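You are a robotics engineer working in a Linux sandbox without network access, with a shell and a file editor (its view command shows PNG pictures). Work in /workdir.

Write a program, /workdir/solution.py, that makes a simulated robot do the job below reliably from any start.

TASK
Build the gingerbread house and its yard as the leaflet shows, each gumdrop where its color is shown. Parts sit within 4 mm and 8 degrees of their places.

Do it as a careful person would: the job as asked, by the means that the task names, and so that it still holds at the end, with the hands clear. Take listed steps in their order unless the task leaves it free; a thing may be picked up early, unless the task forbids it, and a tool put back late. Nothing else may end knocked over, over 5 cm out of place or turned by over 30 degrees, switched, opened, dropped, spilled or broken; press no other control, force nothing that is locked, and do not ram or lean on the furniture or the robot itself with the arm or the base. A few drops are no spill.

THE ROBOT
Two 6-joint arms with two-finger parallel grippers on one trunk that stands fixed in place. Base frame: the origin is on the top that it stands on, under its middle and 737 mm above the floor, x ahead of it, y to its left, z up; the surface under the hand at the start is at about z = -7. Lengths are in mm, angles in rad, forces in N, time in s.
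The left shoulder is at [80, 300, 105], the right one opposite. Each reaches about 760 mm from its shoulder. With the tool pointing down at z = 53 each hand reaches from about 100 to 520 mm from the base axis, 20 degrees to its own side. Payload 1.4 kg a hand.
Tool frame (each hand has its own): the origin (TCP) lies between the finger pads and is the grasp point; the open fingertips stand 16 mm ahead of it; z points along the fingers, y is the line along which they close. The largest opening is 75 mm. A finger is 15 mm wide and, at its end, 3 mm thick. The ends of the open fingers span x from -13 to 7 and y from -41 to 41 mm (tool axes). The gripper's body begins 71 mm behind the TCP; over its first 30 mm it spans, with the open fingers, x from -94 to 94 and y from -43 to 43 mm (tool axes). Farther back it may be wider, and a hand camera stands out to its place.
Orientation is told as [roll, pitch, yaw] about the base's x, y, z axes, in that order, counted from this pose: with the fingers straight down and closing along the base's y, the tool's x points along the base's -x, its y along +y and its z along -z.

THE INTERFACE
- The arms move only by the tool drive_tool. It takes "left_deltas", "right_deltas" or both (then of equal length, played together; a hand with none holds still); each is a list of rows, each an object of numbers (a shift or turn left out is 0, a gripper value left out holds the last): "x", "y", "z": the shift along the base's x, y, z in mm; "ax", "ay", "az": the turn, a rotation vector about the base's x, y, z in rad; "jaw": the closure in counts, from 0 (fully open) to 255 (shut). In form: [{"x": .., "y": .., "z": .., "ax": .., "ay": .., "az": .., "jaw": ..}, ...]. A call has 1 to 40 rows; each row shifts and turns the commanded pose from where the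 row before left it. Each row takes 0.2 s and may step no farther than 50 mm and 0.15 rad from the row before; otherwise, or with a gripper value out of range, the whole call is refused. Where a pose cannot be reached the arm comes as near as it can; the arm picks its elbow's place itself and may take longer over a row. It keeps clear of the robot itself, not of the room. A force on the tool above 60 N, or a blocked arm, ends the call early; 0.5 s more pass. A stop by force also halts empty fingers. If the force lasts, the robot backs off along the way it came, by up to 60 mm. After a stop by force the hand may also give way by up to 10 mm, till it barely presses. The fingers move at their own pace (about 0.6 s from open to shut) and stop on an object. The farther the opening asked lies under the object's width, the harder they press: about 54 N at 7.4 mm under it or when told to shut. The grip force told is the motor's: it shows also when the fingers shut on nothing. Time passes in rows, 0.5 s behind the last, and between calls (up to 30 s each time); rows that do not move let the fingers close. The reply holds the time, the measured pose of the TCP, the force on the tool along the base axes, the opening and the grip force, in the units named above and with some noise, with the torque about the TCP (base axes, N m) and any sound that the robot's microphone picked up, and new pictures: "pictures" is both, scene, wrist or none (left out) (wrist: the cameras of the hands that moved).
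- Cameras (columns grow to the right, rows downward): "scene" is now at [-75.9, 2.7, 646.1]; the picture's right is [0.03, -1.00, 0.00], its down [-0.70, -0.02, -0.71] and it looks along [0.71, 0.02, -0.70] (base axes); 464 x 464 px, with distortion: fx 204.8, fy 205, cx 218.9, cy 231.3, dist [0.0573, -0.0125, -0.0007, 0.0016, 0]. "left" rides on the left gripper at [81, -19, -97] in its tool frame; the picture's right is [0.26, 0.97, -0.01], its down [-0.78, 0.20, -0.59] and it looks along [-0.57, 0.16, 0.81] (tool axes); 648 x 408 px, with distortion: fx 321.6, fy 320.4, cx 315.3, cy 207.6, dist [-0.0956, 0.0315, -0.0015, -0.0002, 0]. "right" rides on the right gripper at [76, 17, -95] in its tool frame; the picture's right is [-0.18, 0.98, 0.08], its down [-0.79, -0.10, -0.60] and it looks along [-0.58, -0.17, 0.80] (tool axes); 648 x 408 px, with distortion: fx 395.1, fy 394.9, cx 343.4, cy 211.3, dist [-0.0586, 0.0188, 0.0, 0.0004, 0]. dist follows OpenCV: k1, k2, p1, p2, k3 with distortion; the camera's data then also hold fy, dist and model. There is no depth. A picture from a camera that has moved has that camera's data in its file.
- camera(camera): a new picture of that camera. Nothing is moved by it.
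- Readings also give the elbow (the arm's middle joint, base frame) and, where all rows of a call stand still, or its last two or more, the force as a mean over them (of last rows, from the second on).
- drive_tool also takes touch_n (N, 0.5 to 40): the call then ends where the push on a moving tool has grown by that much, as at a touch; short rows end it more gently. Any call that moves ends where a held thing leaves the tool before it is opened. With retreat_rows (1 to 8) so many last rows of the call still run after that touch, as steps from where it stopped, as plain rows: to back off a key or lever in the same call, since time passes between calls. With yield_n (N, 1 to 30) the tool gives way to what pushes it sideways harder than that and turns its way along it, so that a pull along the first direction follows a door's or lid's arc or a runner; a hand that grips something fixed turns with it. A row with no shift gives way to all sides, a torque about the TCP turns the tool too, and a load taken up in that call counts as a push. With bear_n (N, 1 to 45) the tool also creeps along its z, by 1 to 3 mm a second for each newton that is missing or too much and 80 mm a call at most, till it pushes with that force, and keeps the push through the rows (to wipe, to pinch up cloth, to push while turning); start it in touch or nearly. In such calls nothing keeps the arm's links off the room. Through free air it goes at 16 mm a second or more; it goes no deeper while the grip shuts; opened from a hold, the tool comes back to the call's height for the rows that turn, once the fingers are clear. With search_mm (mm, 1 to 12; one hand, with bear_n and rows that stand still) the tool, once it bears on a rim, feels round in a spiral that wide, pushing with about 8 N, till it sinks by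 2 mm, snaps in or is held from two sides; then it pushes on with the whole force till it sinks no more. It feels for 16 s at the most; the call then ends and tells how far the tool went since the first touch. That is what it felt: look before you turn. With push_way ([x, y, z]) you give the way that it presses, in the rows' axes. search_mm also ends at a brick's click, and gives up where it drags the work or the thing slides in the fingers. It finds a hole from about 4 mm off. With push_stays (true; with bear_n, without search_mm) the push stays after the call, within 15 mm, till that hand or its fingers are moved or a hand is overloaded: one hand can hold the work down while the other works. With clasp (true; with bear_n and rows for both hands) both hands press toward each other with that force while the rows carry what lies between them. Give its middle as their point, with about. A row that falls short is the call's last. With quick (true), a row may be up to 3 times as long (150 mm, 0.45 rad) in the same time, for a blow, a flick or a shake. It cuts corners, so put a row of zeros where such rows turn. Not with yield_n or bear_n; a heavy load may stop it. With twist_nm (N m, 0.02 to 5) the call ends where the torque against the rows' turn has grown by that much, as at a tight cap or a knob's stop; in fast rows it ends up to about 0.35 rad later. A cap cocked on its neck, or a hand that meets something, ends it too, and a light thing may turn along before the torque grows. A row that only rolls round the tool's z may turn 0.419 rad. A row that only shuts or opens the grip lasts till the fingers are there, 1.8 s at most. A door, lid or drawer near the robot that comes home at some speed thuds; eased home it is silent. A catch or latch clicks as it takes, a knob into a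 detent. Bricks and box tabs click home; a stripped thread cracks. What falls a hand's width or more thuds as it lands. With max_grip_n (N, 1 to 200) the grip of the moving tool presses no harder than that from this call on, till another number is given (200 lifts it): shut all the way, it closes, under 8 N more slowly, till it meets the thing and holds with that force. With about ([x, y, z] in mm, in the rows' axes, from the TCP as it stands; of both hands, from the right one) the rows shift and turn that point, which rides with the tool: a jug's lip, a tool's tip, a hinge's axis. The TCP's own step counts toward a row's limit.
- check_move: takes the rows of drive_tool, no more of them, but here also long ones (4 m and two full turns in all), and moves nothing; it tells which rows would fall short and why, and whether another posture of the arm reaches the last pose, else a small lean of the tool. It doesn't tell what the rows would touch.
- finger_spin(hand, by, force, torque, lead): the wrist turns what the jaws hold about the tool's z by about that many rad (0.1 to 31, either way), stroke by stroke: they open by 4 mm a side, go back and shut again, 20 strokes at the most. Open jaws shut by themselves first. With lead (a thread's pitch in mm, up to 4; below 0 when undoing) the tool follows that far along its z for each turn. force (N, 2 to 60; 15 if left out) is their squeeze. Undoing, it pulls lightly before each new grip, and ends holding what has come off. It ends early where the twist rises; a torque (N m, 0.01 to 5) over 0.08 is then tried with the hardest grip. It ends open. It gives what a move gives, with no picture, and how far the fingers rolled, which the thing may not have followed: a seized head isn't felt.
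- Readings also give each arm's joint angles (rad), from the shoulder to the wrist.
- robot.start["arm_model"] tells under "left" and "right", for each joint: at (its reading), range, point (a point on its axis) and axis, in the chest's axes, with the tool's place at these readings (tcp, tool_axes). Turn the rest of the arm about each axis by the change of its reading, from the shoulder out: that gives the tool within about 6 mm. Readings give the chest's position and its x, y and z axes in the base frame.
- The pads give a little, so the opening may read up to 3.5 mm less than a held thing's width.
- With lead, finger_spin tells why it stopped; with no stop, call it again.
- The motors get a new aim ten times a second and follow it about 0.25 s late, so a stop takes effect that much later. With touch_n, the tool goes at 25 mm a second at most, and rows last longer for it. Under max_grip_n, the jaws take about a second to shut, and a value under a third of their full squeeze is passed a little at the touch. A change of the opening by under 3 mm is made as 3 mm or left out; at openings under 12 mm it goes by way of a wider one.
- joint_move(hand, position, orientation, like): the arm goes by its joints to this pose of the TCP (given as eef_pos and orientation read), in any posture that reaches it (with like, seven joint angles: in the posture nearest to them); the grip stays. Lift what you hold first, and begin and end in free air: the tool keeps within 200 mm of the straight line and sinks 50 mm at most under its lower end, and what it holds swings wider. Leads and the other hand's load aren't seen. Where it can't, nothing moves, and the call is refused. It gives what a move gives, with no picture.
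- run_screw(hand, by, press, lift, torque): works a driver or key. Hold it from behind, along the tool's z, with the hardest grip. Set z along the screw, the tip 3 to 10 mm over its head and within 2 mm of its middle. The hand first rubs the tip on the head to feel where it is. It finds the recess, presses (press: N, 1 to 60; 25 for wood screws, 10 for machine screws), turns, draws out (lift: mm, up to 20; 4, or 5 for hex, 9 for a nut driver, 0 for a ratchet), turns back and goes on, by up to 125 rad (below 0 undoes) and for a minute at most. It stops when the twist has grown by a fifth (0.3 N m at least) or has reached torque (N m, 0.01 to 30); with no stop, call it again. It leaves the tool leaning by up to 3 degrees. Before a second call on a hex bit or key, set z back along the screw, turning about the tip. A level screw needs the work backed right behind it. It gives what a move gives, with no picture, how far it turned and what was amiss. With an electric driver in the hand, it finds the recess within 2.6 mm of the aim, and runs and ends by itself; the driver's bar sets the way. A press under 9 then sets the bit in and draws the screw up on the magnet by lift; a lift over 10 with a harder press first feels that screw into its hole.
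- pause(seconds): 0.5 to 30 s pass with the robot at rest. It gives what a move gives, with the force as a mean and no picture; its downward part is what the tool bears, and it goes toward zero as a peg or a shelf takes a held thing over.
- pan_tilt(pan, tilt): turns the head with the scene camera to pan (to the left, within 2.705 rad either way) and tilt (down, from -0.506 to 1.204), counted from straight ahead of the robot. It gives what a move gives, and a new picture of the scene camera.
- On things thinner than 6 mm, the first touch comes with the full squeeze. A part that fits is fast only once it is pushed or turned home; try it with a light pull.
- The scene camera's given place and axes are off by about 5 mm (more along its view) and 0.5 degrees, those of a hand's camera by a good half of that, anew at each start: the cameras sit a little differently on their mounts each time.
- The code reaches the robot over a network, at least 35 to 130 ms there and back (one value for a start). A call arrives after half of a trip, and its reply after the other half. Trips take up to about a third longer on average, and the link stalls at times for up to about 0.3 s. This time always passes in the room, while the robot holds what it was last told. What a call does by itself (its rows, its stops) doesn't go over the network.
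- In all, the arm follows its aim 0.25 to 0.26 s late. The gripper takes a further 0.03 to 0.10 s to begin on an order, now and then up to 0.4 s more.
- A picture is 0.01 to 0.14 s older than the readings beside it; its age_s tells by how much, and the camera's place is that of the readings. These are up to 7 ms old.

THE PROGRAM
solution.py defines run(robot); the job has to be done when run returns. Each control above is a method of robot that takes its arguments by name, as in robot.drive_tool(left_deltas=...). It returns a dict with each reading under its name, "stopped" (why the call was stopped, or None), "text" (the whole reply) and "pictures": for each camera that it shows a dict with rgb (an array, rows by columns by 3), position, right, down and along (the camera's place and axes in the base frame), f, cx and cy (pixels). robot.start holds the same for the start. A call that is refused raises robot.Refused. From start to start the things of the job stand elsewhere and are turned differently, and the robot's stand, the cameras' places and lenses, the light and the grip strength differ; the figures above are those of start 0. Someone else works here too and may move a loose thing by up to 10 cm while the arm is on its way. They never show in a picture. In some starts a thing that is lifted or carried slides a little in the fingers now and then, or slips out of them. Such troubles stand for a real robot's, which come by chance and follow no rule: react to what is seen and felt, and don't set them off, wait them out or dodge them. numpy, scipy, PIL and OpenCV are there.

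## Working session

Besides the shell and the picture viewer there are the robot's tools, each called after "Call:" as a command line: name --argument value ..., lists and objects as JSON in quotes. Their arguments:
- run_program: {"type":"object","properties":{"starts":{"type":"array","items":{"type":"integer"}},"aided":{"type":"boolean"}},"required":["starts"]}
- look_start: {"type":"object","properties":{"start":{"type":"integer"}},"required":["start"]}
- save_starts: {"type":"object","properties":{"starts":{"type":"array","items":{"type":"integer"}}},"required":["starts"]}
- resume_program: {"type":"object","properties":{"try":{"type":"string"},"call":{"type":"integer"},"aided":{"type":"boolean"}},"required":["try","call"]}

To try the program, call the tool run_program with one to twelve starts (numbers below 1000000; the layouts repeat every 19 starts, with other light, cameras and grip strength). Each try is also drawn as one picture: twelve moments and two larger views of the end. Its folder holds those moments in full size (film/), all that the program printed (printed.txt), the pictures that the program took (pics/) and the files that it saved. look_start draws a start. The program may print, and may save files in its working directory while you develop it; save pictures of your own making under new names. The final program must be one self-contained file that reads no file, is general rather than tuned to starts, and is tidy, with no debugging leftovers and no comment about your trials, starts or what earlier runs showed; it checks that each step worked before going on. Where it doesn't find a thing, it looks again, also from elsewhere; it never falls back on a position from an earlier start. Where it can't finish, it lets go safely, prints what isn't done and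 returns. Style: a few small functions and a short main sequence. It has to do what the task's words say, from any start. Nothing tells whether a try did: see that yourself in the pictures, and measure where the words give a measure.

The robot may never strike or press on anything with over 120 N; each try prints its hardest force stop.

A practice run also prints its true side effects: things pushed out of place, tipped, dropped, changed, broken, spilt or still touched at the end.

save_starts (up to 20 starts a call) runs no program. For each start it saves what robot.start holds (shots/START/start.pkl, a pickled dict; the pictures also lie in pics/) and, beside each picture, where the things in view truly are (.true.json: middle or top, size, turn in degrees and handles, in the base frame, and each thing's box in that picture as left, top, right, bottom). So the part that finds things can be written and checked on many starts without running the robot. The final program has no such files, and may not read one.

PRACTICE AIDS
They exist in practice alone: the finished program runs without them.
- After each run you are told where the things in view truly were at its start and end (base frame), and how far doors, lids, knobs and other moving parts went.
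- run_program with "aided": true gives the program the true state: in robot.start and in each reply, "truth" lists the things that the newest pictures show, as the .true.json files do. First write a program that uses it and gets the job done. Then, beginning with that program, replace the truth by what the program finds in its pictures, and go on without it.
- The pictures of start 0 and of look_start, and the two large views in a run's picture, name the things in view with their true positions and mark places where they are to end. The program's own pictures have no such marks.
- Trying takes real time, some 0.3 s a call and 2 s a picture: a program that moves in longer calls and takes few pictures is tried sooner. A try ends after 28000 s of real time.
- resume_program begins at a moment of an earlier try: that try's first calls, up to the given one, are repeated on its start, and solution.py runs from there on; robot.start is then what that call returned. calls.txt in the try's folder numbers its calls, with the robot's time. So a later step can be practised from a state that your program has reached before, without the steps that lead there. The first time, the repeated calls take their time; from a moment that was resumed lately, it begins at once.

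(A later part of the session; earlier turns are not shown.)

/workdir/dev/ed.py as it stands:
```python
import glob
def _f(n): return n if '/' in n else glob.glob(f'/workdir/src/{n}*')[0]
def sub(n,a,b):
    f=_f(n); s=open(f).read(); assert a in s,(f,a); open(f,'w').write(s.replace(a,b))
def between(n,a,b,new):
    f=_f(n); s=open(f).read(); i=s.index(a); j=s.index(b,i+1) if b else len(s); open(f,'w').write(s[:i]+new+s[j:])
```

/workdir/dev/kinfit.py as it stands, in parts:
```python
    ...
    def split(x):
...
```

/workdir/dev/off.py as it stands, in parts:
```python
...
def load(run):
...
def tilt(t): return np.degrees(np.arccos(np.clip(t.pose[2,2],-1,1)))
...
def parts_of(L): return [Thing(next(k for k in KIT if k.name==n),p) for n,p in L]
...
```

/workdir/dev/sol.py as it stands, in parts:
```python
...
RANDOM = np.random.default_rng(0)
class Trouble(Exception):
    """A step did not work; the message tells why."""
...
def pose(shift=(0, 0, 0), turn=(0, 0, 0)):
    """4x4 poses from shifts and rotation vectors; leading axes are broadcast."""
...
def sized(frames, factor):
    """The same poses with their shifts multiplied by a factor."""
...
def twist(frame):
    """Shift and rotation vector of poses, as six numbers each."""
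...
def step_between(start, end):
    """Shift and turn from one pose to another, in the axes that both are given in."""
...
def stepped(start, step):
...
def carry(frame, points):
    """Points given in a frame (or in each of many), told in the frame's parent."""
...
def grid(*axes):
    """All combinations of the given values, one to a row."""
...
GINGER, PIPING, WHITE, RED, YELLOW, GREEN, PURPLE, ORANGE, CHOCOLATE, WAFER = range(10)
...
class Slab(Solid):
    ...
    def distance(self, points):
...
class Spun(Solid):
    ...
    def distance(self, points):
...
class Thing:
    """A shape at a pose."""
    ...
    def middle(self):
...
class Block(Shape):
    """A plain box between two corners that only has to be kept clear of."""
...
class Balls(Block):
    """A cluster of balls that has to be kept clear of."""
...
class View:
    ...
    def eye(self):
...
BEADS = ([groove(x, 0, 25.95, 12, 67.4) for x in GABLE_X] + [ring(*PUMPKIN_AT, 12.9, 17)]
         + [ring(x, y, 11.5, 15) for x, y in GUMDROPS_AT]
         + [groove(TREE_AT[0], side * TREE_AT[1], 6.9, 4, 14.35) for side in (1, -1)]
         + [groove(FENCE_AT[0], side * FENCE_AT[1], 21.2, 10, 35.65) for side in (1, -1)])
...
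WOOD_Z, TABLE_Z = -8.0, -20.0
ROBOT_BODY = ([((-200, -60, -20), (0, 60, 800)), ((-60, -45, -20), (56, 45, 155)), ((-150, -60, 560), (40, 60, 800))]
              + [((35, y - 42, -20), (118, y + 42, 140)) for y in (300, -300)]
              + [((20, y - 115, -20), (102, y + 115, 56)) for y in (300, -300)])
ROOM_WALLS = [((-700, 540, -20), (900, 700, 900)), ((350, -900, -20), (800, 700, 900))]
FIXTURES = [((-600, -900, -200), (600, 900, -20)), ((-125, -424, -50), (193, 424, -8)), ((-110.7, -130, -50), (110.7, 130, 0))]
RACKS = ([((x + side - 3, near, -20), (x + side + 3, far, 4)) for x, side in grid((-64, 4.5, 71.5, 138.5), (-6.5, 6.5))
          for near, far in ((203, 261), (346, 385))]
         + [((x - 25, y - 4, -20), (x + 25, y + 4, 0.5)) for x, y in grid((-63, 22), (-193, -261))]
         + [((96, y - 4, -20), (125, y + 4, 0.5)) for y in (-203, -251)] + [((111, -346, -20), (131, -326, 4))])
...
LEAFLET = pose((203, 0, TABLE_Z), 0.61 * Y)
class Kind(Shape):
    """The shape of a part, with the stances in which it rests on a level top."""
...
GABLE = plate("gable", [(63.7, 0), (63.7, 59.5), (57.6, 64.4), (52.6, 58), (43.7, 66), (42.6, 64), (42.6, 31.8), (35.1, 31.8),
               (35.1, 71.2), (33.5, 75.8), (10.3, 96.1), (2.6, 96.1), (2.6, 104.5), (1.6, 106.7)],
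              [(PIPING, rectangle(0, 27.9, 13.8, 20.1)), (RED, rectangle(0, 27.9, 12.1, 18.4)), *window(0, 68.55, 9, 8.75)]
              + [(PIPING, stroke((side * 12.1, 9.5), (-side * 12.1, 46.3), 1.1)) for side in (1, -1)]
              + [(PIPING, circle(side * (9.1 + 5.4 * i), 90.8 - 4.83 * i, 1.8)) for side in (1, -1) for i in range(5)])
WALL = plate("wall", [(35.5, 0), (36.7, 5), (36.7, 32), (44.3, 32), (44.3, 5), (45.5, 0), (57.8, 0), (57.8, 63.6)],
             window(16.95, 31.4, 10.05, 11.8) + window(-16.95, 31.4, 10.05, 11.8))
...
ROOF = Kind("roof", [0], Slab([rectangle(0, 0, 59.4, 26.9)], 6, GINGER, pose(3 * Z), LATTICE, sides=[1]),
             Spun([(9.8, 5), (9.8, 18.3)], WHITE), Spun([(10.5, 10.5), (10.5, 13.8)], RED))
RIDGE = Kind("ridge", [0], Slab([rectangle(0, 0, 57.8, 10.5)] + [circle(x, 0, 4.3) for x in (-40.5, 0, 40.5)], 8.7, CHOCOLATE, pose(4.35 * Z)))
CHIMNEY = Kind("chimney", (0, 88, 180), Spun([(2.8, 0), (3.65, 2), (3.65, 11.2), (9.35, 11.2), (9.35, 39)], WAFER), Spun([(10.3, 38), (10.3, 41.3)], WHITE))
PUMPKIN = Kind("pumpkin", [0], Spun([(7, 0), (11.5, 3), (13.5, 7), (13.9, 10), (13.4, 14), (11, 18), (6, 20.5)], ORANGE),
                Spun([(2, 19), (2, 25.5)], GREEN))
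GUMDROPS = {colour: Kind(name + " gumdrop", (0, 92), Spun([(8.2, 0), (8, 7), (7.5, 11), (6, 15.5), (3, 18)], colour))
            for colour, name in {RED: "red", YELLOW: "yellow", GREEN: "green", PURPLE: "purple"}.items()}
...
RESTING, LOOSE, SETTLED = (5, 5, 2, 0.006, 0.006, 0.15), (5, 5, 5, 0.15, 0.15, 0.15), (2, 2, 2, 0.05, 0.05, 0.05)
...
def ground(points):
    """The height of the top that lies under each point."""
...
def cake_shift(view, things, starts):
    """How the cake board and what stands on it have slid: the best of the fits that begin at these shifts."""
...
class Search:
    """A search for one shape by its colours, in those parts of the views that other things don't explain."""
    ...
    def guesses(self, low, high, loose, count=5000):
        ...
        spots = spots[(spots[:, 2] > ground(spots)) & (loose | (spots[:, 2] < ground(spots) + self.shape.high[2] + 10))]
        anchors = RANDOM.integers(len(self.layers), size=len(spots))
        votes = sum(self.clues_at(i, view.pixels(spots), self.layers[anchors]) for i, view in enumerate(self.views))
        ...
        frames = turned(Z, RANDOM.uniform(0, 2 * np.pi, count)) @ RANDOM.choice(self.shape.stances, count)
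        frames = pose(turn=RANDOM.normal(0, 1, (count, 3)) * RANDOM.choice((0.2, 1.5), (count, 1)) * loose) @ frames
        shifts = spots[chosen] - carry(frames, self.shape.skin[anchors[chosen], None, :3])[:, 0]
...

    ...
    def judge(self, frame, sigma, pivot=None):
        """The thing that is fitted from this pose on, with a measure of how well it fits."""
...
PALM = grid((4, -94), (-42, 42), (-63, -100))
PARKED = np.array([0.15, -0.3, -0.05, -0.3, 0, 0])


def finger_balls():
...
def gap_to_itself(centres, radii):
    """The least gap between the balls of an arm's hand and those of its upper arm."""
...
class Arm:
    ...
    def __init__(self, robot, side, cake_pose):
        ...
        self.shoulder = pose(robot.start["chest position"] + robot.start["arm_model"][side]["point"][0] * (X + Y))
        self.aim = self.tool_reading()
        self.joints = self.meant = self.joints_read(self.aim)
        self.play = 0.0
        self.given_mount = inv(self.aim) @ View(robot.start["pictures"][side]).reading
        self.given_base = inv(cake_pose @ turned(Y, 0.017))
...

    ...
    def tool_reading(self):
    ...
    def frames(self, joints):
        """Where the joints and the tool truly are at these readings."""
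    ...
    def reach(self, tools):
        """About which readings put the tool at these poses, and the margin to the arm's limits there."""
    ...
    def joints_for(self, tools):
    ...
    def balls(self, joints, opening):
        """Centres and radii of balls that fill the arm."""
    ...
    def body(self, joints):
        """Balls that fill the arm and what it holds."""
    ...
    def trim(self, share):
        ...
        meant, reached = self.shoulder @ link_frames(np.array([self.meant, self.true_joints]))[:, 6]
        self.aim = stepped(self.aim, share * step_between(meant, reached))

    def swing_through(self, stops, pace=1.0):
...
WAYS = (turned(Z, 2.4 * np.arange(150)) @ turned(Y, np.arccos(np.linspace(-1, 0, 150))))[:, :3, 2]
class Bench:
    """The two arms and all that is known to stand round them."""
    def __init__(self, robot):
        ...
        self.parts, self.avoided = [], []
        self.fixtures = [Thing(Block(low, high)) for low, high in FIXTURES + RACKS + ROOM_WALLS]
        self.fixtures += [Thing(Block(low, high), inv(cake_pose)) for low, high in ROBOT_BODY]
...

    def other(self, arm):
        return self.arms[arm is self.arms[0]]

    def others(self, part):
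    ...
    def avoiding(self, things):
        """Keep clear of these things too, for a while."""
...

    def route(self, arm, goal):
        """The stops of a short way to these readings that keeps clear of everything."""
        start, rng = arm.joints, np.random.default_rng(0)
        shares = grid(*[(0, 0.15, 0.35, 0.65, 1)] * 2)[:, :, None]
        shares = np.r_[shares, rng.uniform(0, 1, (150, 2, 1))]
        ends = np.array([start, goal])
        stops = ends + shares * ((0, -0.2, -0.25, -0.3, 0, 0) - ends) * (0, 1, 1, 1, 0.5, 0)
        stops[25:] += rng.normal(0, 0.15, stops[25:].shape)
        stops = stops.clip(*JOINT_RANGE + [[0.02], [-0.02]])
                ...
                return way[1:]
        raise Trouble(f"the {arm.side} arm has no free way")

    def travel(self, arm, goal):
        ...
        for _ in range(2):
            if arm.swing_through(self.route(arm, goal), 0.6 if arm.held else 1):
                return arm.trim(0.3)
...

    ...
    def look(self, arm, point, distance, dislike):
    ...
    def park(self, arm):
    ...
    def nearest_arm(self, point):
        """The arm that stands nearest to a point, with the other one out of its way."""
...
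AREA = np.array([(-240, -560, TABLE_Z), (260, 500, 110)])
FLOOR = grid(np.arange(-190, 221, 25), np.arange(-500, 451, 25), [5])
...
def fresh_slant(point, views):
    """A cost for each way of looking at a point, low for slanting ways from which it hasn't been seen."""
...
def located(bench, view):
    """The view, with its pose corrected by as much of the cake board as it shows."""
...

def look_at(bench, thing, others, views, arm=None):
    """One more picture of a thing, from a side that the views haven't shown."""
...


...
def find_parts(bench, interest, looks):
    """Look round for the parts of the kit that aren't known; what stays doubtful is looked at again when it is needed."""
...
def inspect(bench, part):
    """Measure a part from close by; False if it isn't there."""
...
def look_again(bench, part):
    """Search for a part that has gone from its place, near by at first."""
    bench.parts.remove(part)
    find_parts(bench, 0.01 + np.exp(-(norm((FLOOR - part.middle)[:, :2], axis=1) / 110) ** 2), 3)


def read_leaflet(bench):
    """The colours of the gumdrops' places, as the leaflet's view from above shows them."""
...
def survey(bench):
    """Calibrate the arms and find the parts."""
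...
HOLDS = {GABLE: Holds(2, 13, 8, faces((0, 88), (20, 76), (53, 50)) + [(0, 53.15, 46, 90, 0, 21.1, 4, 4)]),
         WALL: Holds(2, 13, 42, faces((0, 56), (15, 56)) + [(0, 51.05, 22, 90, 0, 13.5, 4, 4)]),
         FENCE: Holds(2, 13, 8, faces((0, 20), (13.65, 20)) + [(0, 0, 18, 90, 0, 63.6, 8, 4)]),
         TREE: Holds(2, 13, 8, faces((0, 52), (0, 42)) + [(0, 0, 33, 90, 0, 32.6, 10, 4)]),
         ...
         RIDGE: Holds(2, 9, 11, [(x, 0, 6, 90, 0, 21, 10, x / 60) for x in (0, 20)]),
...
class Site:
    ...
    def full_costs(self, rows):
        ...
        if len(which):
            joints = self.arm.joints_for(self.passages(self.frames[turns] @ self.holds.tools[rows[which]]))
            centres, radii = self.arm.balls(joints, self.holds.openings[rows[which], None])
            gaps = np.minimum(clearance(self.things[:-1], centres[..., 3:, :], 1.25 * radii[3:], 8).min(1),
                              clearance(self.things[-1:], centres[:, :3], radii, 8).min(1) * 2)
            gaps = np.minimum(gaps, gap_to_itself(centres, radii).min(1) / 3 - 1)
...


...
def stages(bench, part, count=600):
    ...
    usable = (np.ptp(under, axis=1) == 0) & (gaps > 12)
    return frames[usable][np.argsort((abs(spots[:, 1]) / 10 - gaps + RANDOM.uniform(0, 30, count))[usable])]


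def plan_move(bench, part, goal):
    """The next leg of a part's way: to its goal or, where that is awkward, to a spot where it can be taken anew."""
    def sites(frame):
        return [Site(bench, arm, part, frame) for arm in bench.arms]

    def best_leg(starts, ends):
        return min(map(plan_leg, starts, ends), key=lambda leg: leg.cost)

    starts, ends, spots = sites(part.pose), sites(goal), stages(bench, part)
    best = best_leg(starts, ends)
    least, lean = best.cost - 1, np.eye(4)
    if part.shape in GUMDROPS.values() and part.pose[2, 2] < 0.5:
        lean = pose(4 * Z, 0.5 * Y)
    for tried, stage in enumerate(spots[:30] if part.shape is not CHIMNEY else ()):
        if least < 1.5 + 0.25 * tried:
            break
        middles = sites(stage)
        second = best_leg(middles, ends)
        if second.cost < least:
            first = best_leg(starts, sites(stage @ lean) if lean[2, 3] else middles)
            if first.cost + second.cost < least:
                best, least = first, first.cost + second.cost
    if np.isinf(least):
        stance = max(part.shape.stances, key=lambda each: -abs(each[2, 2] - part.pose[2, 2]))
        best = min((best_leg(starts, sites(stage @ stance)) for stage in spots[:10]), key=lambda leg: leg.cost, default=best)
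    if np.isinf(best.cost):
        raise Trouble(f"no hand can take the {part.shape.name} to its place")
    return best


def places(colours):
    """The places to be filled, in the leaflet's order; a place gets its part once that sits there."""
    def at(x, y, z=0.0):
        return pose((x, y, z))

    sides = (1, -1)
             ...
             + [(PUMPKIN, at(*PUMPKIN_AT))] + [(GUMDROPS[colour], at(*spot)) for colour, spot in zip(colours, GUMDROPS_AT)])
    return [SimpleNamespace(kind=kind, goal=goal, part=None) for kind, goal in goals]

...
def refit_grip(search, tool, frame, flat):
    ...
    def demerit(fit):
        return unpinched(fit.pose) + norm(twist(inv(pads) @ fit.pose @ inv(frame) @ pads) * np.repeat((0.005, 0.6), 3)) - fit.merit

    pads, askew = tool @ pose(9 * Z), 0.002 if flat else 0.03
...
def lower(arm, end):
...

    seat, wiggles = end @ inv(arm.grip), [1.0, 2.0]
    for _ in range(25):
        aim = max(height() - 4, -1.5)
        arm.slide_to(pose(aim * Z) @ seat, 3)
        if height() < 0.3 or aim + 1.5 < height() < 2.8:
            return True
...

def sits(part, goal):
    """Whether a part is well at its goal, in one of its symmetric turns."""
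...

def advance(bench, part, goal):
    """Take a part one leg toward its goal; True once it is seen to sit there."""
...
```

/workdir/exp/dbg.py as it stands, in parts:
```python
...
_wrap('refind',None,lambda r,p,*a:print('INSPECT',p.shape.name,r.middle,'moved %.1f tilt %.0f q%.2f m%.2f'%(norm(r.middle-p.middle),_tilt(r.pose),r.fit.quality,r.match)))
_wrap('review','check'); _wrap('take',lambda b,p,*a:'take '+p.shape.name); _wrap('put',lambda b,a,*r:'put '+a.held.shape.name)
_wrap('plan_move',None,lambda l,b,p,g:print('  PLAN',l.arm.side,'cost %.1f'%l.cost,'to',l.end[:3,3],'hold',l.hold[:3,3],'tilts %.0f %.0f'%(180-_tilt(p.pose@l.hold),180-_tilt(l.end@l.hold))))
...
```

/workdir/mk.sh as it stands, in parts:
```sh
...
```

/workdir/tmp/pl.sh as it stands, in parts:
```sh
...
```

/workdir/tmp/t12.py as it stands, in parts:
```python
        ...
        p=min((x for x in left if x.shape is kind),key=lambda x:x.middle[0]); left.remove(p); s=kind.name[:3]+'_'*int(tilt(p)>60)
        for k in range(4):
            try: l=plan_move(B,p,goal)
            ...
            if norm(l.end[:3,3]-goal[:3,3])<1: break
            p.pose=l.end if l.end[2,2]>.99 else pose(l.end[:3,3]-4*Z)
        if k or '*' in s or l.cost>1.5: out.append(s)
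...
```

```bash
cd /workdir && export OMP_NUM_THREADS=1; PYTHONPATH=dev python3 - <<'E'
from ed import *
# chimney cap
sub('35','PUMPKIN = Kind(','CHIMNEY.skin[CHIMNEY.skin[:, 7] == WHITE, 6] *= 8  # Only its cap tells it from wood in the shade.\nPUMPKIN = Kind(')
sub('45','anchors = RANDOM.integers(len(self.layers), size=len(spots))','anchors = RANDOM.choice(len(self.layers), len(spots), p=self.shape.skin[:, 6] / self.shape.skin[:, 6].sum())')
# trim bound
sub('50','''        self.play = 0.0
''','''        self.play, self.trimmed = 0.0, np.zeros(6)
''')
sub('50','''                self.aim = self.tool_reading()
            if self.held''','''                self.aim, self.trimmed = self.tool_reading(), np.zeros(6)
            if self.held''')
sub('50','''        self.aim = stepped(self.aim, share * step_between(meant, reached))
''','''        trimmed = (self.trimmed + share * step_between(meant, reached)).clip(-MOST_TRIM, MOST_TRIM)
        self.aim, self.trimmed = stepped(self.aim, trimmed - self.trimmed), trimmed
''')
sub('50','PARKED = np.array([0.15, -0.3, -0.05, -0.3, 0, 0])\n','PARKED = np.array([0.15, -0.3, -0.05, -0.3, 0, 0])\nMOST_TRIM = np.repeat((9, 0.06), 3)\n')
# bench
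between('60','        self.fixtures = [Thing(Block(low, high)) for low, high in FIXTURES + RACKS','    def other(','''        beads = [Thing(Balls(each[:, :3] + (each[0, 4] - each[0, 3]) * Z, each[:, 3])) for each in BEADS]
        self.fixtures = [Thing(Block(low, high)) for low, high in FIXTURES + RACKS + ROOM_WALLS]
        self.fixtures += [Thing(Block(low, high), inv(cake_pose)) for low, high in ROBOT_BODY]
        self.fixtures += [Thing(Block((-3, -240, -20), (150, 250, 330)), LEAFLET)] + beads
        self.cake = [self.fixtures[2]] + beads

    def rebase(self, shift):
        """Reckon everything from the cake board's new place, after it has slid with what stands on it."""
        for arm in self.arms:
            arm.base = sized(inv(shift), 1 / arm.per_mm) @ arm.base
        for thing in self.fixtures + [part for part in self.parts if ground(part.middle) < 0]:
            if thing not in self.cake:
                thing.pose = inv(shift) @ thing.pose

''')
sub('65','def look_at(bench','''def overview(bench, point, views):
    """A picture of the cake board round a point on it, from outside."""
    return bench.look(bench.nearest_arm(point), point, 250, fresh_slant(point, views) + WAYS @ point / 100)


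def follow_cake(bench, side):
    """Look from one side whether the cake board has slid, and go by its new place if the other side shows that too."""
    starts, shifts = pose(*np.hsplit(grid(*[np.arange(-24, 25, 8)] * 2, [0], [0], [0], (-0.07, 0, 0.07)), 2)), []
    for point in grid([-60], (70 * side, -70 * side), [20]):
        quality, shift = cake_shift(overview(bench, point, []), bench.parts, starts)
        if quality < 0.4 or norm(shift * np.repeat((1, 100), 3)) < 2:
            return
        shifts.append(shift)
    bench.rebase(pose(*np.split(np.mean(shifts, 0), 2)))


def look_at(bench''')
sub('65','''    find_parts(bench, 0.01 + np.exp(-(norm((FLOOR - part.middle)[:, :2], axis=1) / 110) ** 2), 3)''','''    with bench.avoiding([Thing(Block(AREA[0], (*AREA[1, :2], part.shape.high[2] + WOOD_Z)))]):
        find_parts(bench, 0.01 + np.exp(-(norm((FLOOR - part.middle)[:, :2], axis=1) / 110) ** 2), 3)''')
# planner
sub('70','''            joints = self.arm.joints_for(self.passages(self.frames[turns] @ self.holds.tools[rows[which]]))
            centres, radii = self.arm.balls(joints, self.holds.openings[rows[which], None])
''','''            joints = self.arm.joints_for(self.passages(self.frames[turns] @ self.holds.tools[rows[which]]))
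            openings = np.c_[self.holds.openings, self.holds.widths + 1][rows[which]].repeat((joints.shape[1], 1), 1)
            centres, radii = self.arm.balls(np.hstack([joints, joints[:, :1]]), openings)
''')
between('70','def plan_move',None,'''def plan_move(bench, part, goal):
    """The next leg of a part's way: to its goal or, where that is awkward, to a spot where it can be taken anew.

    A gumdrop that lies is set down leaning, so that it tips onto its base."""
    def sites(frame):
        return [Site(bench, arm, part, frame) for arm in bench.arms]

    def best_leg(starts, ends):
        return min(map(plan_leg, starts, ends), key=lambda leg: leg.cost)

    starts, ends, spots = sites(part.pose), sites(goal), stages(bench, part)
    stance = min(part.shape.stances, key=lambda each: abs(each[2, 2] - part.pose[2, 2]))
    lies = stance[2, 2] < 0.5
    lean = pose(4 * Z, 0.5 * Y) if lies and part.shape in GUMDROPS.values() else np.eye(4)
    # Detours: how the part is set down, how it then rests, where it goes next (if not to its goal), and a cost.
    detours = [(stage @ lean, stage, None, 0) for stage in spots[:30] if part.shape is not CHIMNEY]
    if lies:
        detours += [(stage @ stance, stage @ stance, stage @ lean if lean[2, 3] else None, 3) for stage in spots[:20]]
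    best = best_leg(starts, ends)
    least = best.cost - 1
    for tried, (down, rest, onward, extra) in enumerate(detours):
        if least < 1.5 + 0.25 * tried:
            break
        middles = sites(rest)
        later = best_leg(middles, ends if onward is None else sites(onward)).cost + extra
        if later < least:
            first = best_leg(starts, middles if np.allclose(down, rest) else sites(down))
            if first.cost + later < least:
                best, least = first, first.cost + later
    if np.isinf(best.cost):
        raise Trouble(f"no hand can take the {part.shape.name} to its place")
    return best


''')
# handling
sub('80','''        return unpinched(fit.pose) + norm(twist(inv(pads) @ fit.pose @ inv(frame) @ pads) * np.repeat((0.005, 0.6), 3)) - fit.merit
''','''        change = norm(twist(inv(pads) @ fit.pose @ inv(frame) @ pads) * np.repeat((0.005, 0.6), 3))
        return unpinched(fit.pose) + change - fit.fit.quality - 0.3 * max(fit.match, 0)
''')
sub('80','''    seat, wiggles = end @ inv(arm.grip), [1.0, 2.0]
''','''    seat, wiggles, slack = end @ inv(arm.grip), [1.0, 2.0], 7 if ground(end[:3, 3]) < 0 else 2.8
''')
sub('80','aim + 1.5 < height() < 2.8:','aim + 1.5 < height() < slack:')
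sub('75','SimpleNamespace(kind=kind, goal=goal, part=None)','SimpleNamespace(kind=kind, goal=goal, part=None, done=False, tries=0)')
between('90','def advance',None,'''def spare_part(bench, place, plan):
    """The nearest of the loose parts that fit a place."""
    spare = [part for part in bench.parts if part.shape is place.kind and all(part is not each.part for each in plan)]
    return min(spare, key=lambda each: norm(each.middle - place.goal[:3, 3]), default=None)


def advance(bench, place, part):
    """Take a part one leg toward its place; True once it is seen to sit there."""
    follow_cake(bench, -1 if part and part.middle[1] < 0 else 1)
    if part is None:
        find_parts(bench, np.ones(len(FLOOR)), 6)
    elif place.tries % 5 == 0 or not inspect(bench, part):
        look_again(bench, part)
    elif sits(part, place.goal):
        return True
    else:
        leg = plan_move(bench, part, place.goal)
        take(bench, part, leg)
        return put(bench, leg.arm, leg.end, leg.lifts[1], leg.opening) and sits(part, place.goal)
    return False


def clear_hands(bench):
    """Set down what a hand still holds, and take both hands away."""
    for arm in sorted(bench.arms * 3, key=lambda each: not each.held):
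        with suppress(Trouble):
            if arm.held:
                set_aside(bench, arm)
            bench.park(arm)


def review(bench, plan):
    """Look the work over; a part that doesn't sit any more is loose again, unless it bears another one."""
    views, filled = [], [place for place in plan if place.part]
    with suppress(Trouble):
        follow_cake(bench, 1)
    for point in grid([-60], (70, -70), [20]).repeat(2, 0) + np.outer((0, 90, 0, 90), X):
        with suppress(Trouble):
            views.append(located(bench, overview(bench, point, views)))
    for place in filled:
        found = Search(place.kind, views, bench.others(place.part)).judge(place.part.pose, SETTLED)
        if not (found.likely and sits(found, place.goal)):
            with suppress(Trouble):
                place.done = inspect(bench, place.part) and sits(place.part, place.goal)
        if not place.done and not any(each.kind in BEARS.get(place.kind, ()) for each in filled):
            place.part = None


def build(bench, plan):
    """Fill the places in their order, and look the work over after each mishap and at the end."""
    while place := next((each for each in plan if not each.part), None):
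        place.tries += 1
        if place.tries > 16 or any(arm.held for arm in bench.arms):
            raise Trouble(f"the {place.kind.name} doesn't get to its place")
        part = spare_part(bench, place, plan)
        try:
            place.done = advance(bench, place, part)
        except Trouble as trouble:
            print(f"Trying again: {trouble}.")
            for arm in bench.arms:
                arm.failed.append(arm.meant)
            clear_hands(bench)
            review(bench, plan)
        if place.done:
            place.part = part
            for arm in bench.arms:
                arm.failed.clear()
            if all(each.part for each in plan):
                review(bench, plan)


def run(robot):
    bench, plan = Bench(robot), places(GUMDROPS)
    try:
        survey(bench)
        plan = places(read_leaflet(bench))
        build(bench, plan)
    except (Trouble, robot.Refused) as trouble:
        print(f"Stopped: {trouble}.")
    clear_hands(bench)
    missing = [place.kind.name for place in plan if not place.done]
    print("Not in place: " + ", ".join(missing) + "." if missing else "The house and its yard are built.")
''')
sub('90','def sits(part','BEARS = {GABLE: (WALL, ROOF, RIDGE), WALL: (ROOF,), RIDGE: (CHIMNEY,)}\n\n\ndef sits(part')
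sub('exp/dbg.py',"_wrap('review','check');","_wrap('follow_cake','follow'); _wrap('cake_shift',None,lambda r,v,*a:print('cake',v.arm.side[0],'q%.2f'%r[0],fmt(r[1]),'trim',*[fmt(a.trimmed) for a in BENCH.arms])); _meth(Bench,'rebase',lambda r,b,s:print('REBASE',fmt(twist(s))))\n_wrap('review','check');")
E
./mk.sh exp/dbg.py; cat tmp/t34.py; (python3 tmp/t34.py 030_start22 030_start43 > tmp/o1 2>&1 & python3 tmp/t34.py 030_start48 028_start48 > tmp/o2 2>&1; wait; cat tmp/o1 tmp/o2 | cut -c1-600)
```

```text
import sys; sys.path[:0]=['dev','tmp']
from off import *
def held_cases(run):
    B,S,V=load(run); tr=B.D[5]; i=0
    while i<len(S):
        s=S[i]; g=[i]
        while i+1<len(S) and S[i+1]['call']==S[i]['call']+1: i+=1; g.append(i)
        i+=1
        last=next(t[3] for t in tr[s['call']-1::-1] if t[0]=='drive_tool')
        if s['tag'].startswith('put') and last[s['side']+'_grip_force']>.8 and 'found' in s:
            a=B.arms[s['side']=='right']; tool=a.frames(s['joints'])[6]; B.parts=parts_of(s['parts'])
            p=min((p for p in B.parts if p.shape.name==s['found'][0]),key=lambda p:norm(p.middle-tool[:3,3]))
            vs=[located(B,V(k)) for k in g]
            yield B,s,p,tool,vs
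if __name__=='__main__':
  E={}
  for run in sys.argv[1:]:
    W=None
    for B,s,p,tool,vs in held_cases(run):
        W=W or trueframe(B.D[0]); T=[W(t['centre']) for t in s['truth'] if p.shape.name in t['name']]
        if not T: continue
        t=min(T,key=lambda t:norm(t-p.middle))
        if norm(t-p.middle)>15: continue
        o=s['opening']*vs[0].arm.per_mm; w=min(HOLDS[p.shape].widths,key=lambda w:abs(w-o)); grip=inv(tool)@p.pose
        give=inv(grip)@np.diag([1,np.clip(o/w,.92,1),1,1])@grip
        se=Search(p.shape,vs,B.others(p)); f=refit_grip(se,tool,p.pose@give,w<8)
        old=se.judge(s['found'][1],[.01]*3+[1e-4]*3)
        E.setdefault(p.shape.name.split()[-1],[]).append(np.r_[f.middle-t,old.middle-t,100*f.fit.quality,100*old.fit.quality,np.degrees(norm(twist(f.pose@inv(give)@inv(p.pose))[3:]))])
  np.set_printoptions(precision=1)
  for k,e in E.items(): e=np.array(e); print(k,len(e),'mean',e.mean(0),'max',abs(e).max(0)[[0,1,2,3,4,5,8]])
gable 9 mean [ 1.6  0.4 -0.3  1.6  0.4 -0.3 59.  58.7  0.3] max [2.5 1.  1.2 2.6 1.  1.1 1.2]
wall 11 mean [ 1.6  0.4  0.4  1.5  0.4  0.5 54.3 53.9  0.3] max [2.7 1.1 1.6 2.6 1.1 1.6 1.2]
roof 8 mean [ 1.8  0.3  0.2  1.8  0.3  0.2 61.7 61.8  0.4] max [3.1 0.8 1.  3.  0.8 1.  0.8]
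ridge 4 mean [ 1.9  0.5  0.1  1.9  0.5  0.1 66.9 66.7  0.3] max [2.9 1.3 0.8 2.9 1.3 0.8 0.9]
chimney 8 mean [ 0.5  0.2  1.7 -0.2  0.2  3.  43.7 42.9  0.4] max [ 2.7  1.2  3.1  5.7  1.2 12.3  0.9]
fence 10 mean [ 1.3  0.9  0.4  1.3  0.9  0.4 62.1 61.5  0.3] max [2.7 1.7 2.5 2.7 1.7 2.5 0.8]
tree 10 mean [ 1.4  0.2  0.3  1.4  0.2  0.4 53.3 53.   0.2] max [2.6 1.9 1.4 2.5 1.7 1.4 0.6]
pumpkin 4 mean [ 1.1  0.5  0.1  1.1  0.5  0.2 42.3 40.6  1.2] max [2.  0.9 0.6 2.  0.9 0.6 3.8]
gumdrop 30 mean [ 0.7  0.8 -0.5  0.6  0.3  0.2 44.7 44.   0.3] max [2.3 3.8 5.5 2.3 6.4 2.9 5.6]
gable 10 mean [-0.2 -0.   0.1 -0.1 -0.   0.1 59.5 57.9  0.1] max [0.6 0.9 0.6 0.6 0.8 0.6 0.3]
wall 12 mean [ 0.2  0.7  0.1  0.2  0.9  0.2 53.5 52.8  0.2] max [1.  1.6 1.7 1.  1.8 1.7 0.5]
roof 9 mean [ 0.1 -0.   0.6  0.4  0.2 -0.2 64.4 57.3  0.7] max [0.7 0.7 1.  0.8 0.7 2.3 1.8]
ridge 4 mean [-0.3  0.2  1.  -0.5  0.2  0.8 66.5 61.5  0.7] max [1.  0.8 1.5 1.3 0.8 1.7 1.1]
chimney 4 mean [-0.3  0.   1.1 -0.3 -0.   1.1 45.6 45.7  0.3] max [0.4 0.9 1.5 0.5 1.  1.5 0.5]
fence 9 mean [-0.5 -0.3  0.7 -0.5 -0.2  0.6 54.8 52.4  0.2] max [1.4 1.5 1.1 1.5 1.8 1.  0.5]
tree 17 mean [-0.2  0.2  0.7 -0.3  0.2  0.7 50.7 48.2  0.1] max [1.2 1.2 1.6 1.2 1.2 1.7 0.4]
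pumpkin 4 mean [-0.2 -0.6  0.3 -0.2 -0.6  0.4 45.4 44.8  0.3] max [0.6 1.  0.9 0.7 1.  1.  0.4]
gumdrop 20 mean [-0.1 -0.   0.6  1.   0.2  1.  45.5 45.   0.1] max [ 1.3  2.6  4.4 28.2  2.6 13.3  0.3]
```

```bash
cd /workdir && export OMP_NUM_THREADS=1; sed -i 's/^        E.setdefault/        if max(norm(f.middle-t),norm(old.middle-t))>3.6: print(run,s["call"],p.shape.name,f.middle-t,"q%.2f m%.2f"%(f.fit.quality,f.match),"old",old.middle-t,"q%.2f m%.2f"%(old.fit.quality,old.match),"prior",p.middle-t)\n&/' tmp/t34.py; (python3 tmp/t34.py 030_start22 030_start43 > tmp/o1 2>&1 & python3 tmp/t34.py 030_start48 028_start48 > tmp/o2 2>&1; wait; cat tmp/o1 tmp/o2 | grep _start); bash tmp/pl.sh
```

```text
030_start22 387 chimney [-0.34  0.86  2.22] q0.38 m-0.16 old [-5.74  0.93 12.3 ] q0.33 m-0.00 prior [-0.43  0.98  2.3 ]
030_start22 394 chimney [-2.01  1.17  3.14] q0.34 m-0.04 old [-2.02  1.19  3.16] q0.35 m-0.04 prior [-5.25  1.19 10.49]
030_start43 697 green gumdrop [ 1.9   3.82 -0.79] q0.40 m0.56 old [ 1.9   3.78 -0.77] q0.38 m0.56 prior [ 3.39  0.18 -1.62]
030_start43 777 yellow gumdrop [ 2.25  0.98 -5.24] q0.23 m-0.10 old [ 0.56 -5.82  2.63] q0.21 m0.08 prior [ 2.45 -0.05 -4.63]
030_start43 780 yellow gumdrop [ 2.22 -0.87 -5.53] q0.22 m-0.13 old [ 0.79 -6.38  2.43] q0.24 m0.09 prior [ 2.44 -0.79 -5.  ]
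030_start48 691 red gumdrop [-0.3   0.28  0.93] q0.22 m-0.22 old [-3.92  2.51  1.48] q0.20 m-0.02 prior [0.31 0.01 0.74]
030_start48 752 green gumdrop [-0.13 -0.71  0.09] q0.25 m0.19 old [-4.04  1.71 -7.13] q0.24 m0.29 prior [-0.35 -0.59  0.72]
030_start48 786 yellow gumdrop [ 1.31 -2.38 -3.67] q0.43 m0.14 old [ 1.32 -2.36 -3.66] q0.44 m0.14 prior [ 0.56 -1.69 -0.59]
030_start48 790 yellow gumdrop [ 1.15 -2.6  -3.21] q0.45 m0.11 old [ 1.15 -2.61 -3.22] q0.42 m0.11 prior [ 1.24 -2.87 -3.34]
030_start48 901 yellow gumdrop [-0.33  0.87  4.38] q0.51 m0.59 old [-0.38  0.88  4.56] q0.50 m0.59 prior [-0.21  1.06  2.39]
028_start48 717 red gumdrop [ 0.2  -1.22  0.3 ] q0.30 m-0.48 old [28.21 -1.1  13.25] q0.38 m0.00 prior [ 0.02 -1.25 -0.07]
start39 18s ridR2.4 treL0.2R0.3 redR2.4
start40 15s walR1.8 ridR2.3 treL0.7R0.4 redR2.2 greR1.6
start42 19s ridR2.7 treL0.1R0.3 pumR1.6 redR2.2 greR2.2
start43 32s walR1.8 ridR2.5 treL0.2R0.3 redR2.5 gre_R1.3R2.0 yelR1.7
start45 46s walR1.7 walL1.5 ridR2.4 treL0.2R0.3 redR1.9 gre_R1.3L2.2
start48 50s ridR2.2 treL0.3R0.7 redR2.7 greR1.6 yel_R1.4L1.1
start49 27s gabL1.6 ridL2.8 treL0.2R0.3 redL3.5 greR2.0
start50 55s ridR2.5 treL0.3R0.4 pumR3.2 redR3.6 greR1.1R2.3
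start51 26s ridR2.6 treL0.2R0.5 pumR1.5 redR2.7 greR2.3
start52 23s walL1.5 ridR2.4 treL0.3R0.3 redR1.7 greR1.6
start53 65s ridR2.4 treL0.4R0.3 red_R2.3L1.9 greR1.8 yel_R2.1R1.1
start54 33s walL1.7 ridR2.5 treL0.4R0.4 pumR2.8 redR3.5 greR1.6
start56 18s walR1.7 ridR2.4 treL0.2R0.2 redR2.4 greR1.8
start0 48s ridR2.8 treL0.2R0.3 pumR1.5 redR0.8L2.4 greR2.2 yel_R1.5L1.4
start22 54s rooR1.7 ridR2.1 redR1.7 gre_R8.8R1.8
start6 33s walL1.7 ridR2.4 treL0.2R1.1 red_R1.7L2.0 greR1.8
start9 31s gabL2.3 ridR3.1 treL0.2R0.3 redR2.0 gre_L2.9R2.6
start36 19s walR1.7 ridR2.7 treL0.3R0.3 redR2.4 greR2.0
start8 19s ridR2.4 treL0.2R0.3 pumR2.1 redR1.8 greR1.7
```

```bash
cd /workdir && export OMP_NUM_THREADS=1; sed -i 's/l.end if l.end\[2,2\]>.99 else/l.end if not .5<l.end[2,2]<.99 else/; s/range(4)/range(6)/' tmp/t12.py; cat > tmp/t45.py <<'E'
import sys; sys.path[:0]=['dev','tmp']
from ref import *
for run in sys.argv[1:]:
    B,S,V=load(run); B.parts=reference(run,B,S,None); B.avoided=[]; left=list(B.parts); out=[]; t0=time.time()
    for kind,goal in [(x.kind,x.goal) for x in places((RED,GREEN,YELLOW,PURPLE))]:
        p=min((x for x in left if x.shape is kind),key=lambda x:x.middle[0]); left.remove(p); s=kind.name[:3]+str(p.middle.round())
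        for k in range(6*(tilt(p)>60)):
            try: l=plan_move(B,p,goal)
            except Trouble: s+='**'; break
            s+=f" {l.arm.side[0].upper()}{l.cost:.1f}"
            if norm(l.end[:3,3]-goal[:3,3])<1: break
            s+=('_' if l.end[2,2]<.5 else '/')+str(l.end[:2,3].round())
            p.pose=l.end if not .5<l.end[2,2]<.99 else pose(l.end[:3,3]-4*Z)
        if ' L' in s or ' R' in s or '*' in s: out.append(s)
        p.pose=goal
    print(run[4:],f'{time.time()-t0:.0f}s',*out,flush=True)
E
cat > tmp/ly.sh <<'E'
export OMP_NUM_THREADS=1; python3 tmp/t45.py 015_start43 016_start{45,48,53} > tmp/o1 2>&1 & python3 tmp/t45.py 013_start{0,22,6,9} > tmp/o2 2>&1; wait; cat tmp/o1 tmp/o2
E
bash tmp/ly.sh; grep -h "gumdrop" -A1 runs/030_start{43,22}/log.txt | grep -A1 "tilt 9" | cut -c1-150
```

```text
start43 17s gre[ -72. -442.  -10.] R1.3/[-167.  -12.] R2.1
start45 36s gre[-144. -331.  -11.] R1.3_[-163.   35.] R2.4/[-162. -130.] R1.8
start48 46s yel[-144. -208.  -11.] R1.2_[-150.   -1.] R1.6/[-177.  -74.] L1.1
start53 60s red[ -35. -441.  -11.] R1.9/[-193.  140.] L1.9 yel[-138. -357.  -11.] R2.1_[-176.    4.] L2.4/[-173.   82.] L1.1
start0 16s yel[  -3. -438.  -12.] R1.6/[-156.   -3.] L1.4
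start22 47s gre[-138. -269.  -12.] R7.1_[-147.   56.] R1.8/[-188.  130.] L2.0
start6 17s red[ 206. -375.  -12.] R4.6/[-193.  -86.] L2.5
start9 13s gre[-145. -164.  -13.] L2.8/[154. -32.] R2.0
[680] INSPECT green gumdrop [ -71.  -442.9   -9.2] moved 2.3 tilt 92 q0.64 m0.83
[680]   PLAN right cost 1.2 to [-197.4  -61.6  -16. ] hold [-11.8   0.   12.7] tilts 22 41
--
[709] INSPECT green gumdrop [-138.1 -269.1  -10.9] moved 2.6 tilt 92 q0.66 m0.76
[709]   PLAN right cost 6.6 to [-155.1   -5.4  -11.8] hold [-10.8   2.9  21.5] tilts 26 22
--
[753] INSPECT green gumdrop [-162.1   -9.8  -11.8] moved 0.4 tilt 92 q0.63 m0.81
[753]   PLAN right cost 3.5 to [155.8   0.5  -4. ] hold [-9.9  5.7 18.3] tilts 35 37
```

```bash
cd /workdir && export OMP_NUM_THREADS=1; cat > tmp/t46.py <<'E'
import sys; sys.path[:0]=['dev','tmp']
from off import *
B,S,V=load('030_start48'); s=[s for s in S if s['call']==848][0]; B.parts=parts_of(s['parts']); p=[p for p in B.parts if 'yellow' in p.shape.name][0]
for a in B.arms: a.joints=a.parked; a.reply[a.side+'_opening']=25
goal=pose((-84.85,19.25,0))
def why(a,j):
    c,rad=a.body(j); out=[(round(float(gap_to_itself(c,rad)),1),'self')]
    for i,t in enumerate(B.fixtures+B.parts):
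        d=t.shape.distance(carry(inv(t.pose),c[3:]))-rad[3:]; out.append((round(float(d.min()),1),getattr(t.shape,'name',str(i)),int(d.argmin())+3))
    return sorted(out,key=lambda o:o[0])[:3]
for k in range(3):
    l=plan_move(B,p,goal); a=l.arm; j=a.joints_for(backed_off(a,p.pose@l.hold)); print(a.side,l.cost,l.end[:3,3],j,why(a,j))
    try: print(len(B.route(a,j)))
    except Trouble as t: print(t)
E
python3 tmp/t46.py
```

```text
left 3.5375369530437735 [148.78   3.38  -4.  ] [-1.53 -0.6   1.04 -0.86  0.4   1.18] [(19.1, 'roof', 15), (22.2, '28', 15), (28.1, '31', 3)]
1
left 3.9559872820765416 [ -5.78 168.08  -4.  ] [-1.53 -0.6   1.04 -0.86  0.4   1.18] [(19.1, 'roof', 15), (22.2, '28', 15), (28.1, '31', 3)]
1
left 4.92319916343288 [-176.16  104.66  -16.  ] [-1.53 -0.6   1.04 -0.86  0.4   1.18] [(19.1, 'roof', 15), (22.2, '28', 15), (28.1, '31', 3)]
1
```

```bash
cd /workdir && export OMP_NUM_THREADS=1; cat >> tmp/t46.py <<'E'
a=B.arms[0]
for c in (841,848,854,860,866,872):
    s=[s for s in S if s['call']==c][0]; a.joints=s['joints']; print(c,s['side'],a.joints,why(a,a.joints))
    try: print(len(B.route(a,j)))
    except Trouble as t: print(t)
a.joints=a.parked; H=HOLDS[p.shape]
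for h in ([-13.8,-3.7,14.2],[-11.6,-6.7,16.6]):
    T=(H.symmetries[:,None]@H.tools).reshape(-1,4,4); T=T[norm(T[:,:3,3]-h,axis=1)<.1]
    for t in T:
        j=a.joints_for(backed_off(a,p.pose@t)); m=a.reach(p.pose@t)[1]
        if m<0: continue
        print(h,j,m,why(a,j))
        try: print(len(B.route(a,j)))
        except Trouble as t: print(t)
E
sed -i 's/for k in range(3)/for k in range(1)/' tmp/t46.py; python3 tmp/t46.py; grep -n "JOINT_RANGE =" src/*
```

```text
left 3.5375369530437735 [148.78   3.38  -4.  ] [-1.53 -0.6   1.04 -0.86  0.4   1.18] [(19.1, 'roof', 15), (22.2, '28', 15), (28.1, '31', 3)]
1
841 left [-1.36 -0.22  0.74 -0.27 -0.07 -1.85] [(19.2, 'yellow gumdrop', 15), (20.8, '29', 15), (22.1, 'roof', 15)]
the left arm has no free way
848 left [-1.16  0.12  0.2  -0.39 -0.03  1.79] [(20.1, 'fence', 15), (27.5, 'yellow gumdrop', 9), (28.9, 'roof', 6)]
the left arm has no free way
854 left [-1.16  0.11  0.2  -0.39 -0.02  1.79] [(20.6, 'fence', 15), (27.9, 'yellow gumdrop', 9), (28.9, 'roof', 6)]
the left arm has no free way
860 left [-1.16  0.12  0.2  -0.39 -0.02  1.8 ] [(20.3, 'fence', 15), (27.7, 'yellow gumdrop', 9), (28.9, 'roof', 6)]
the left arm has no free way
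866 left [-1.16  0.12  0.2  -0.38 -0.02  1.8 ] [(20.3, 'fence', 15), (27.7, 'yellow gumdrop', 9), (28.9, 'roof', 6)]
the left arm has no free way
872 left [-1.16  0.12  0.19 -0.38 -0.03  1.79] [(20.3, 'fence', 15), (27.7, 'yellow gumdrop', 9), (28.9, 'roof', 6)]
the left arm has no free way
[-13.8, -3.7, 14.2] [-1.53 -0.6   1.04 -0.86  0.4   1.18] 0.2653399492019499 [(19.1, 'roof', 15), (22.2, '28', 15), (28.1, '31', 3)]
1
[-11.6, -6.7, 16.6] [-1.64 -0.95  1.34 -1.05  0.55  1.3 ] 0.08090872995520648 [(9.2, '33', 19), (12.1, '31', 3), (19.5, '0', 38)]
2
src/10_geom.py:96:JOINT_RANGE = np.array([[-1.7, -1.535, -1.535, -3.1, -1.535, -2.059], [1.7, 2.059, 1.483, -0.035, 1.535, 2.059]])
```

```bash
cd /workdir && export OMP_NUM_THREADS=1; PYTHONPATH=dev python3 - <<'E'
from ed import *
sub('60','''    def route(self, arm, goal):
        """The stops of a short way to these readings that keeps clear of everything."""
        start, rng = arm.joints, np.random.default_rng(0)
        shares = grid(*[(0, 0.15, 0.35, 0.65, 1)] * 2)[:, :, None]
        shares = np.r_[shares, rng.uniform(0, 1, (150, 2, 1))]
''','''    def route(self, arm, start, goal):
        """The stops of a short way between two readings that keeps clear of everything."""
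        shares = grid(*[(0, 0.15, 0.35, 0.65, 1)] * 2)[:, :, None]
        shares = np.r_[shares, RANDOM.uniform(0, 1, (150, 2, 1))]
''')
sub('60','rng.normal','RANDOM.normal')
sub('60','''        raise Trouble(f"the {arm.side} arm has no free way")
''','''        if start is arm.parked or goal is arm.parked:
            raise Trouble(f"the {arm.side} arm has no free way")
        return np.r_[self.route(arm, start, arm.parked), self.route(arm, arm.parked, goal)]
''')
sub('60','self.route(arm, goal)','self.route(arm, arm.joints, goal)')
sub('70','np.argsort((abs(spots[:, 1]) / 10 - gaps + RANDOM.uniform(0, 30, count))[usable])','np.argsort((abs(spots[:, 1]) / 12 - under[:, 0] / 2 - gaps + RANDOM.uniform(0, 30, count))[usable])')
E
./mk.sh exp/dbg.py; bash tmp/ly.sh
```

```text
start43 18s gre[ -72. -442.  -10.] R1.2/[-186.   43.] R2.4
start45 33s gre[-144. -331.  -11.] R1.3_[-163.   35.] L3.0/[154. 107.] R1.7
start48 43s yel[-144. -208.  -11.] L2.2_[-170.  -28.] L1.5/[-174.  101.] L1.1
start53 59s red[ -35. -441.  -11.] R1.5/[156. 141.] L1.9 yel[-138. -357.  -11.] R2.1_[-176.    4.] L2.6/[-189.  131.] L1.1
start0 16s yel[  -3. -438.  -12.] R1.6/[-156.   -3.] L1.4
start22 43s gre[-138. -269.  -12.] R7.2_[154. -77.] R1.5/[157.  51.] R1.8
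start6 18s red[ 206. -375.  -12.] R4.6/[-193.  -86.] L2.5
start9 13s gre[-145. -164.  -13.] L2.8/[154. -32.] R2.0
```

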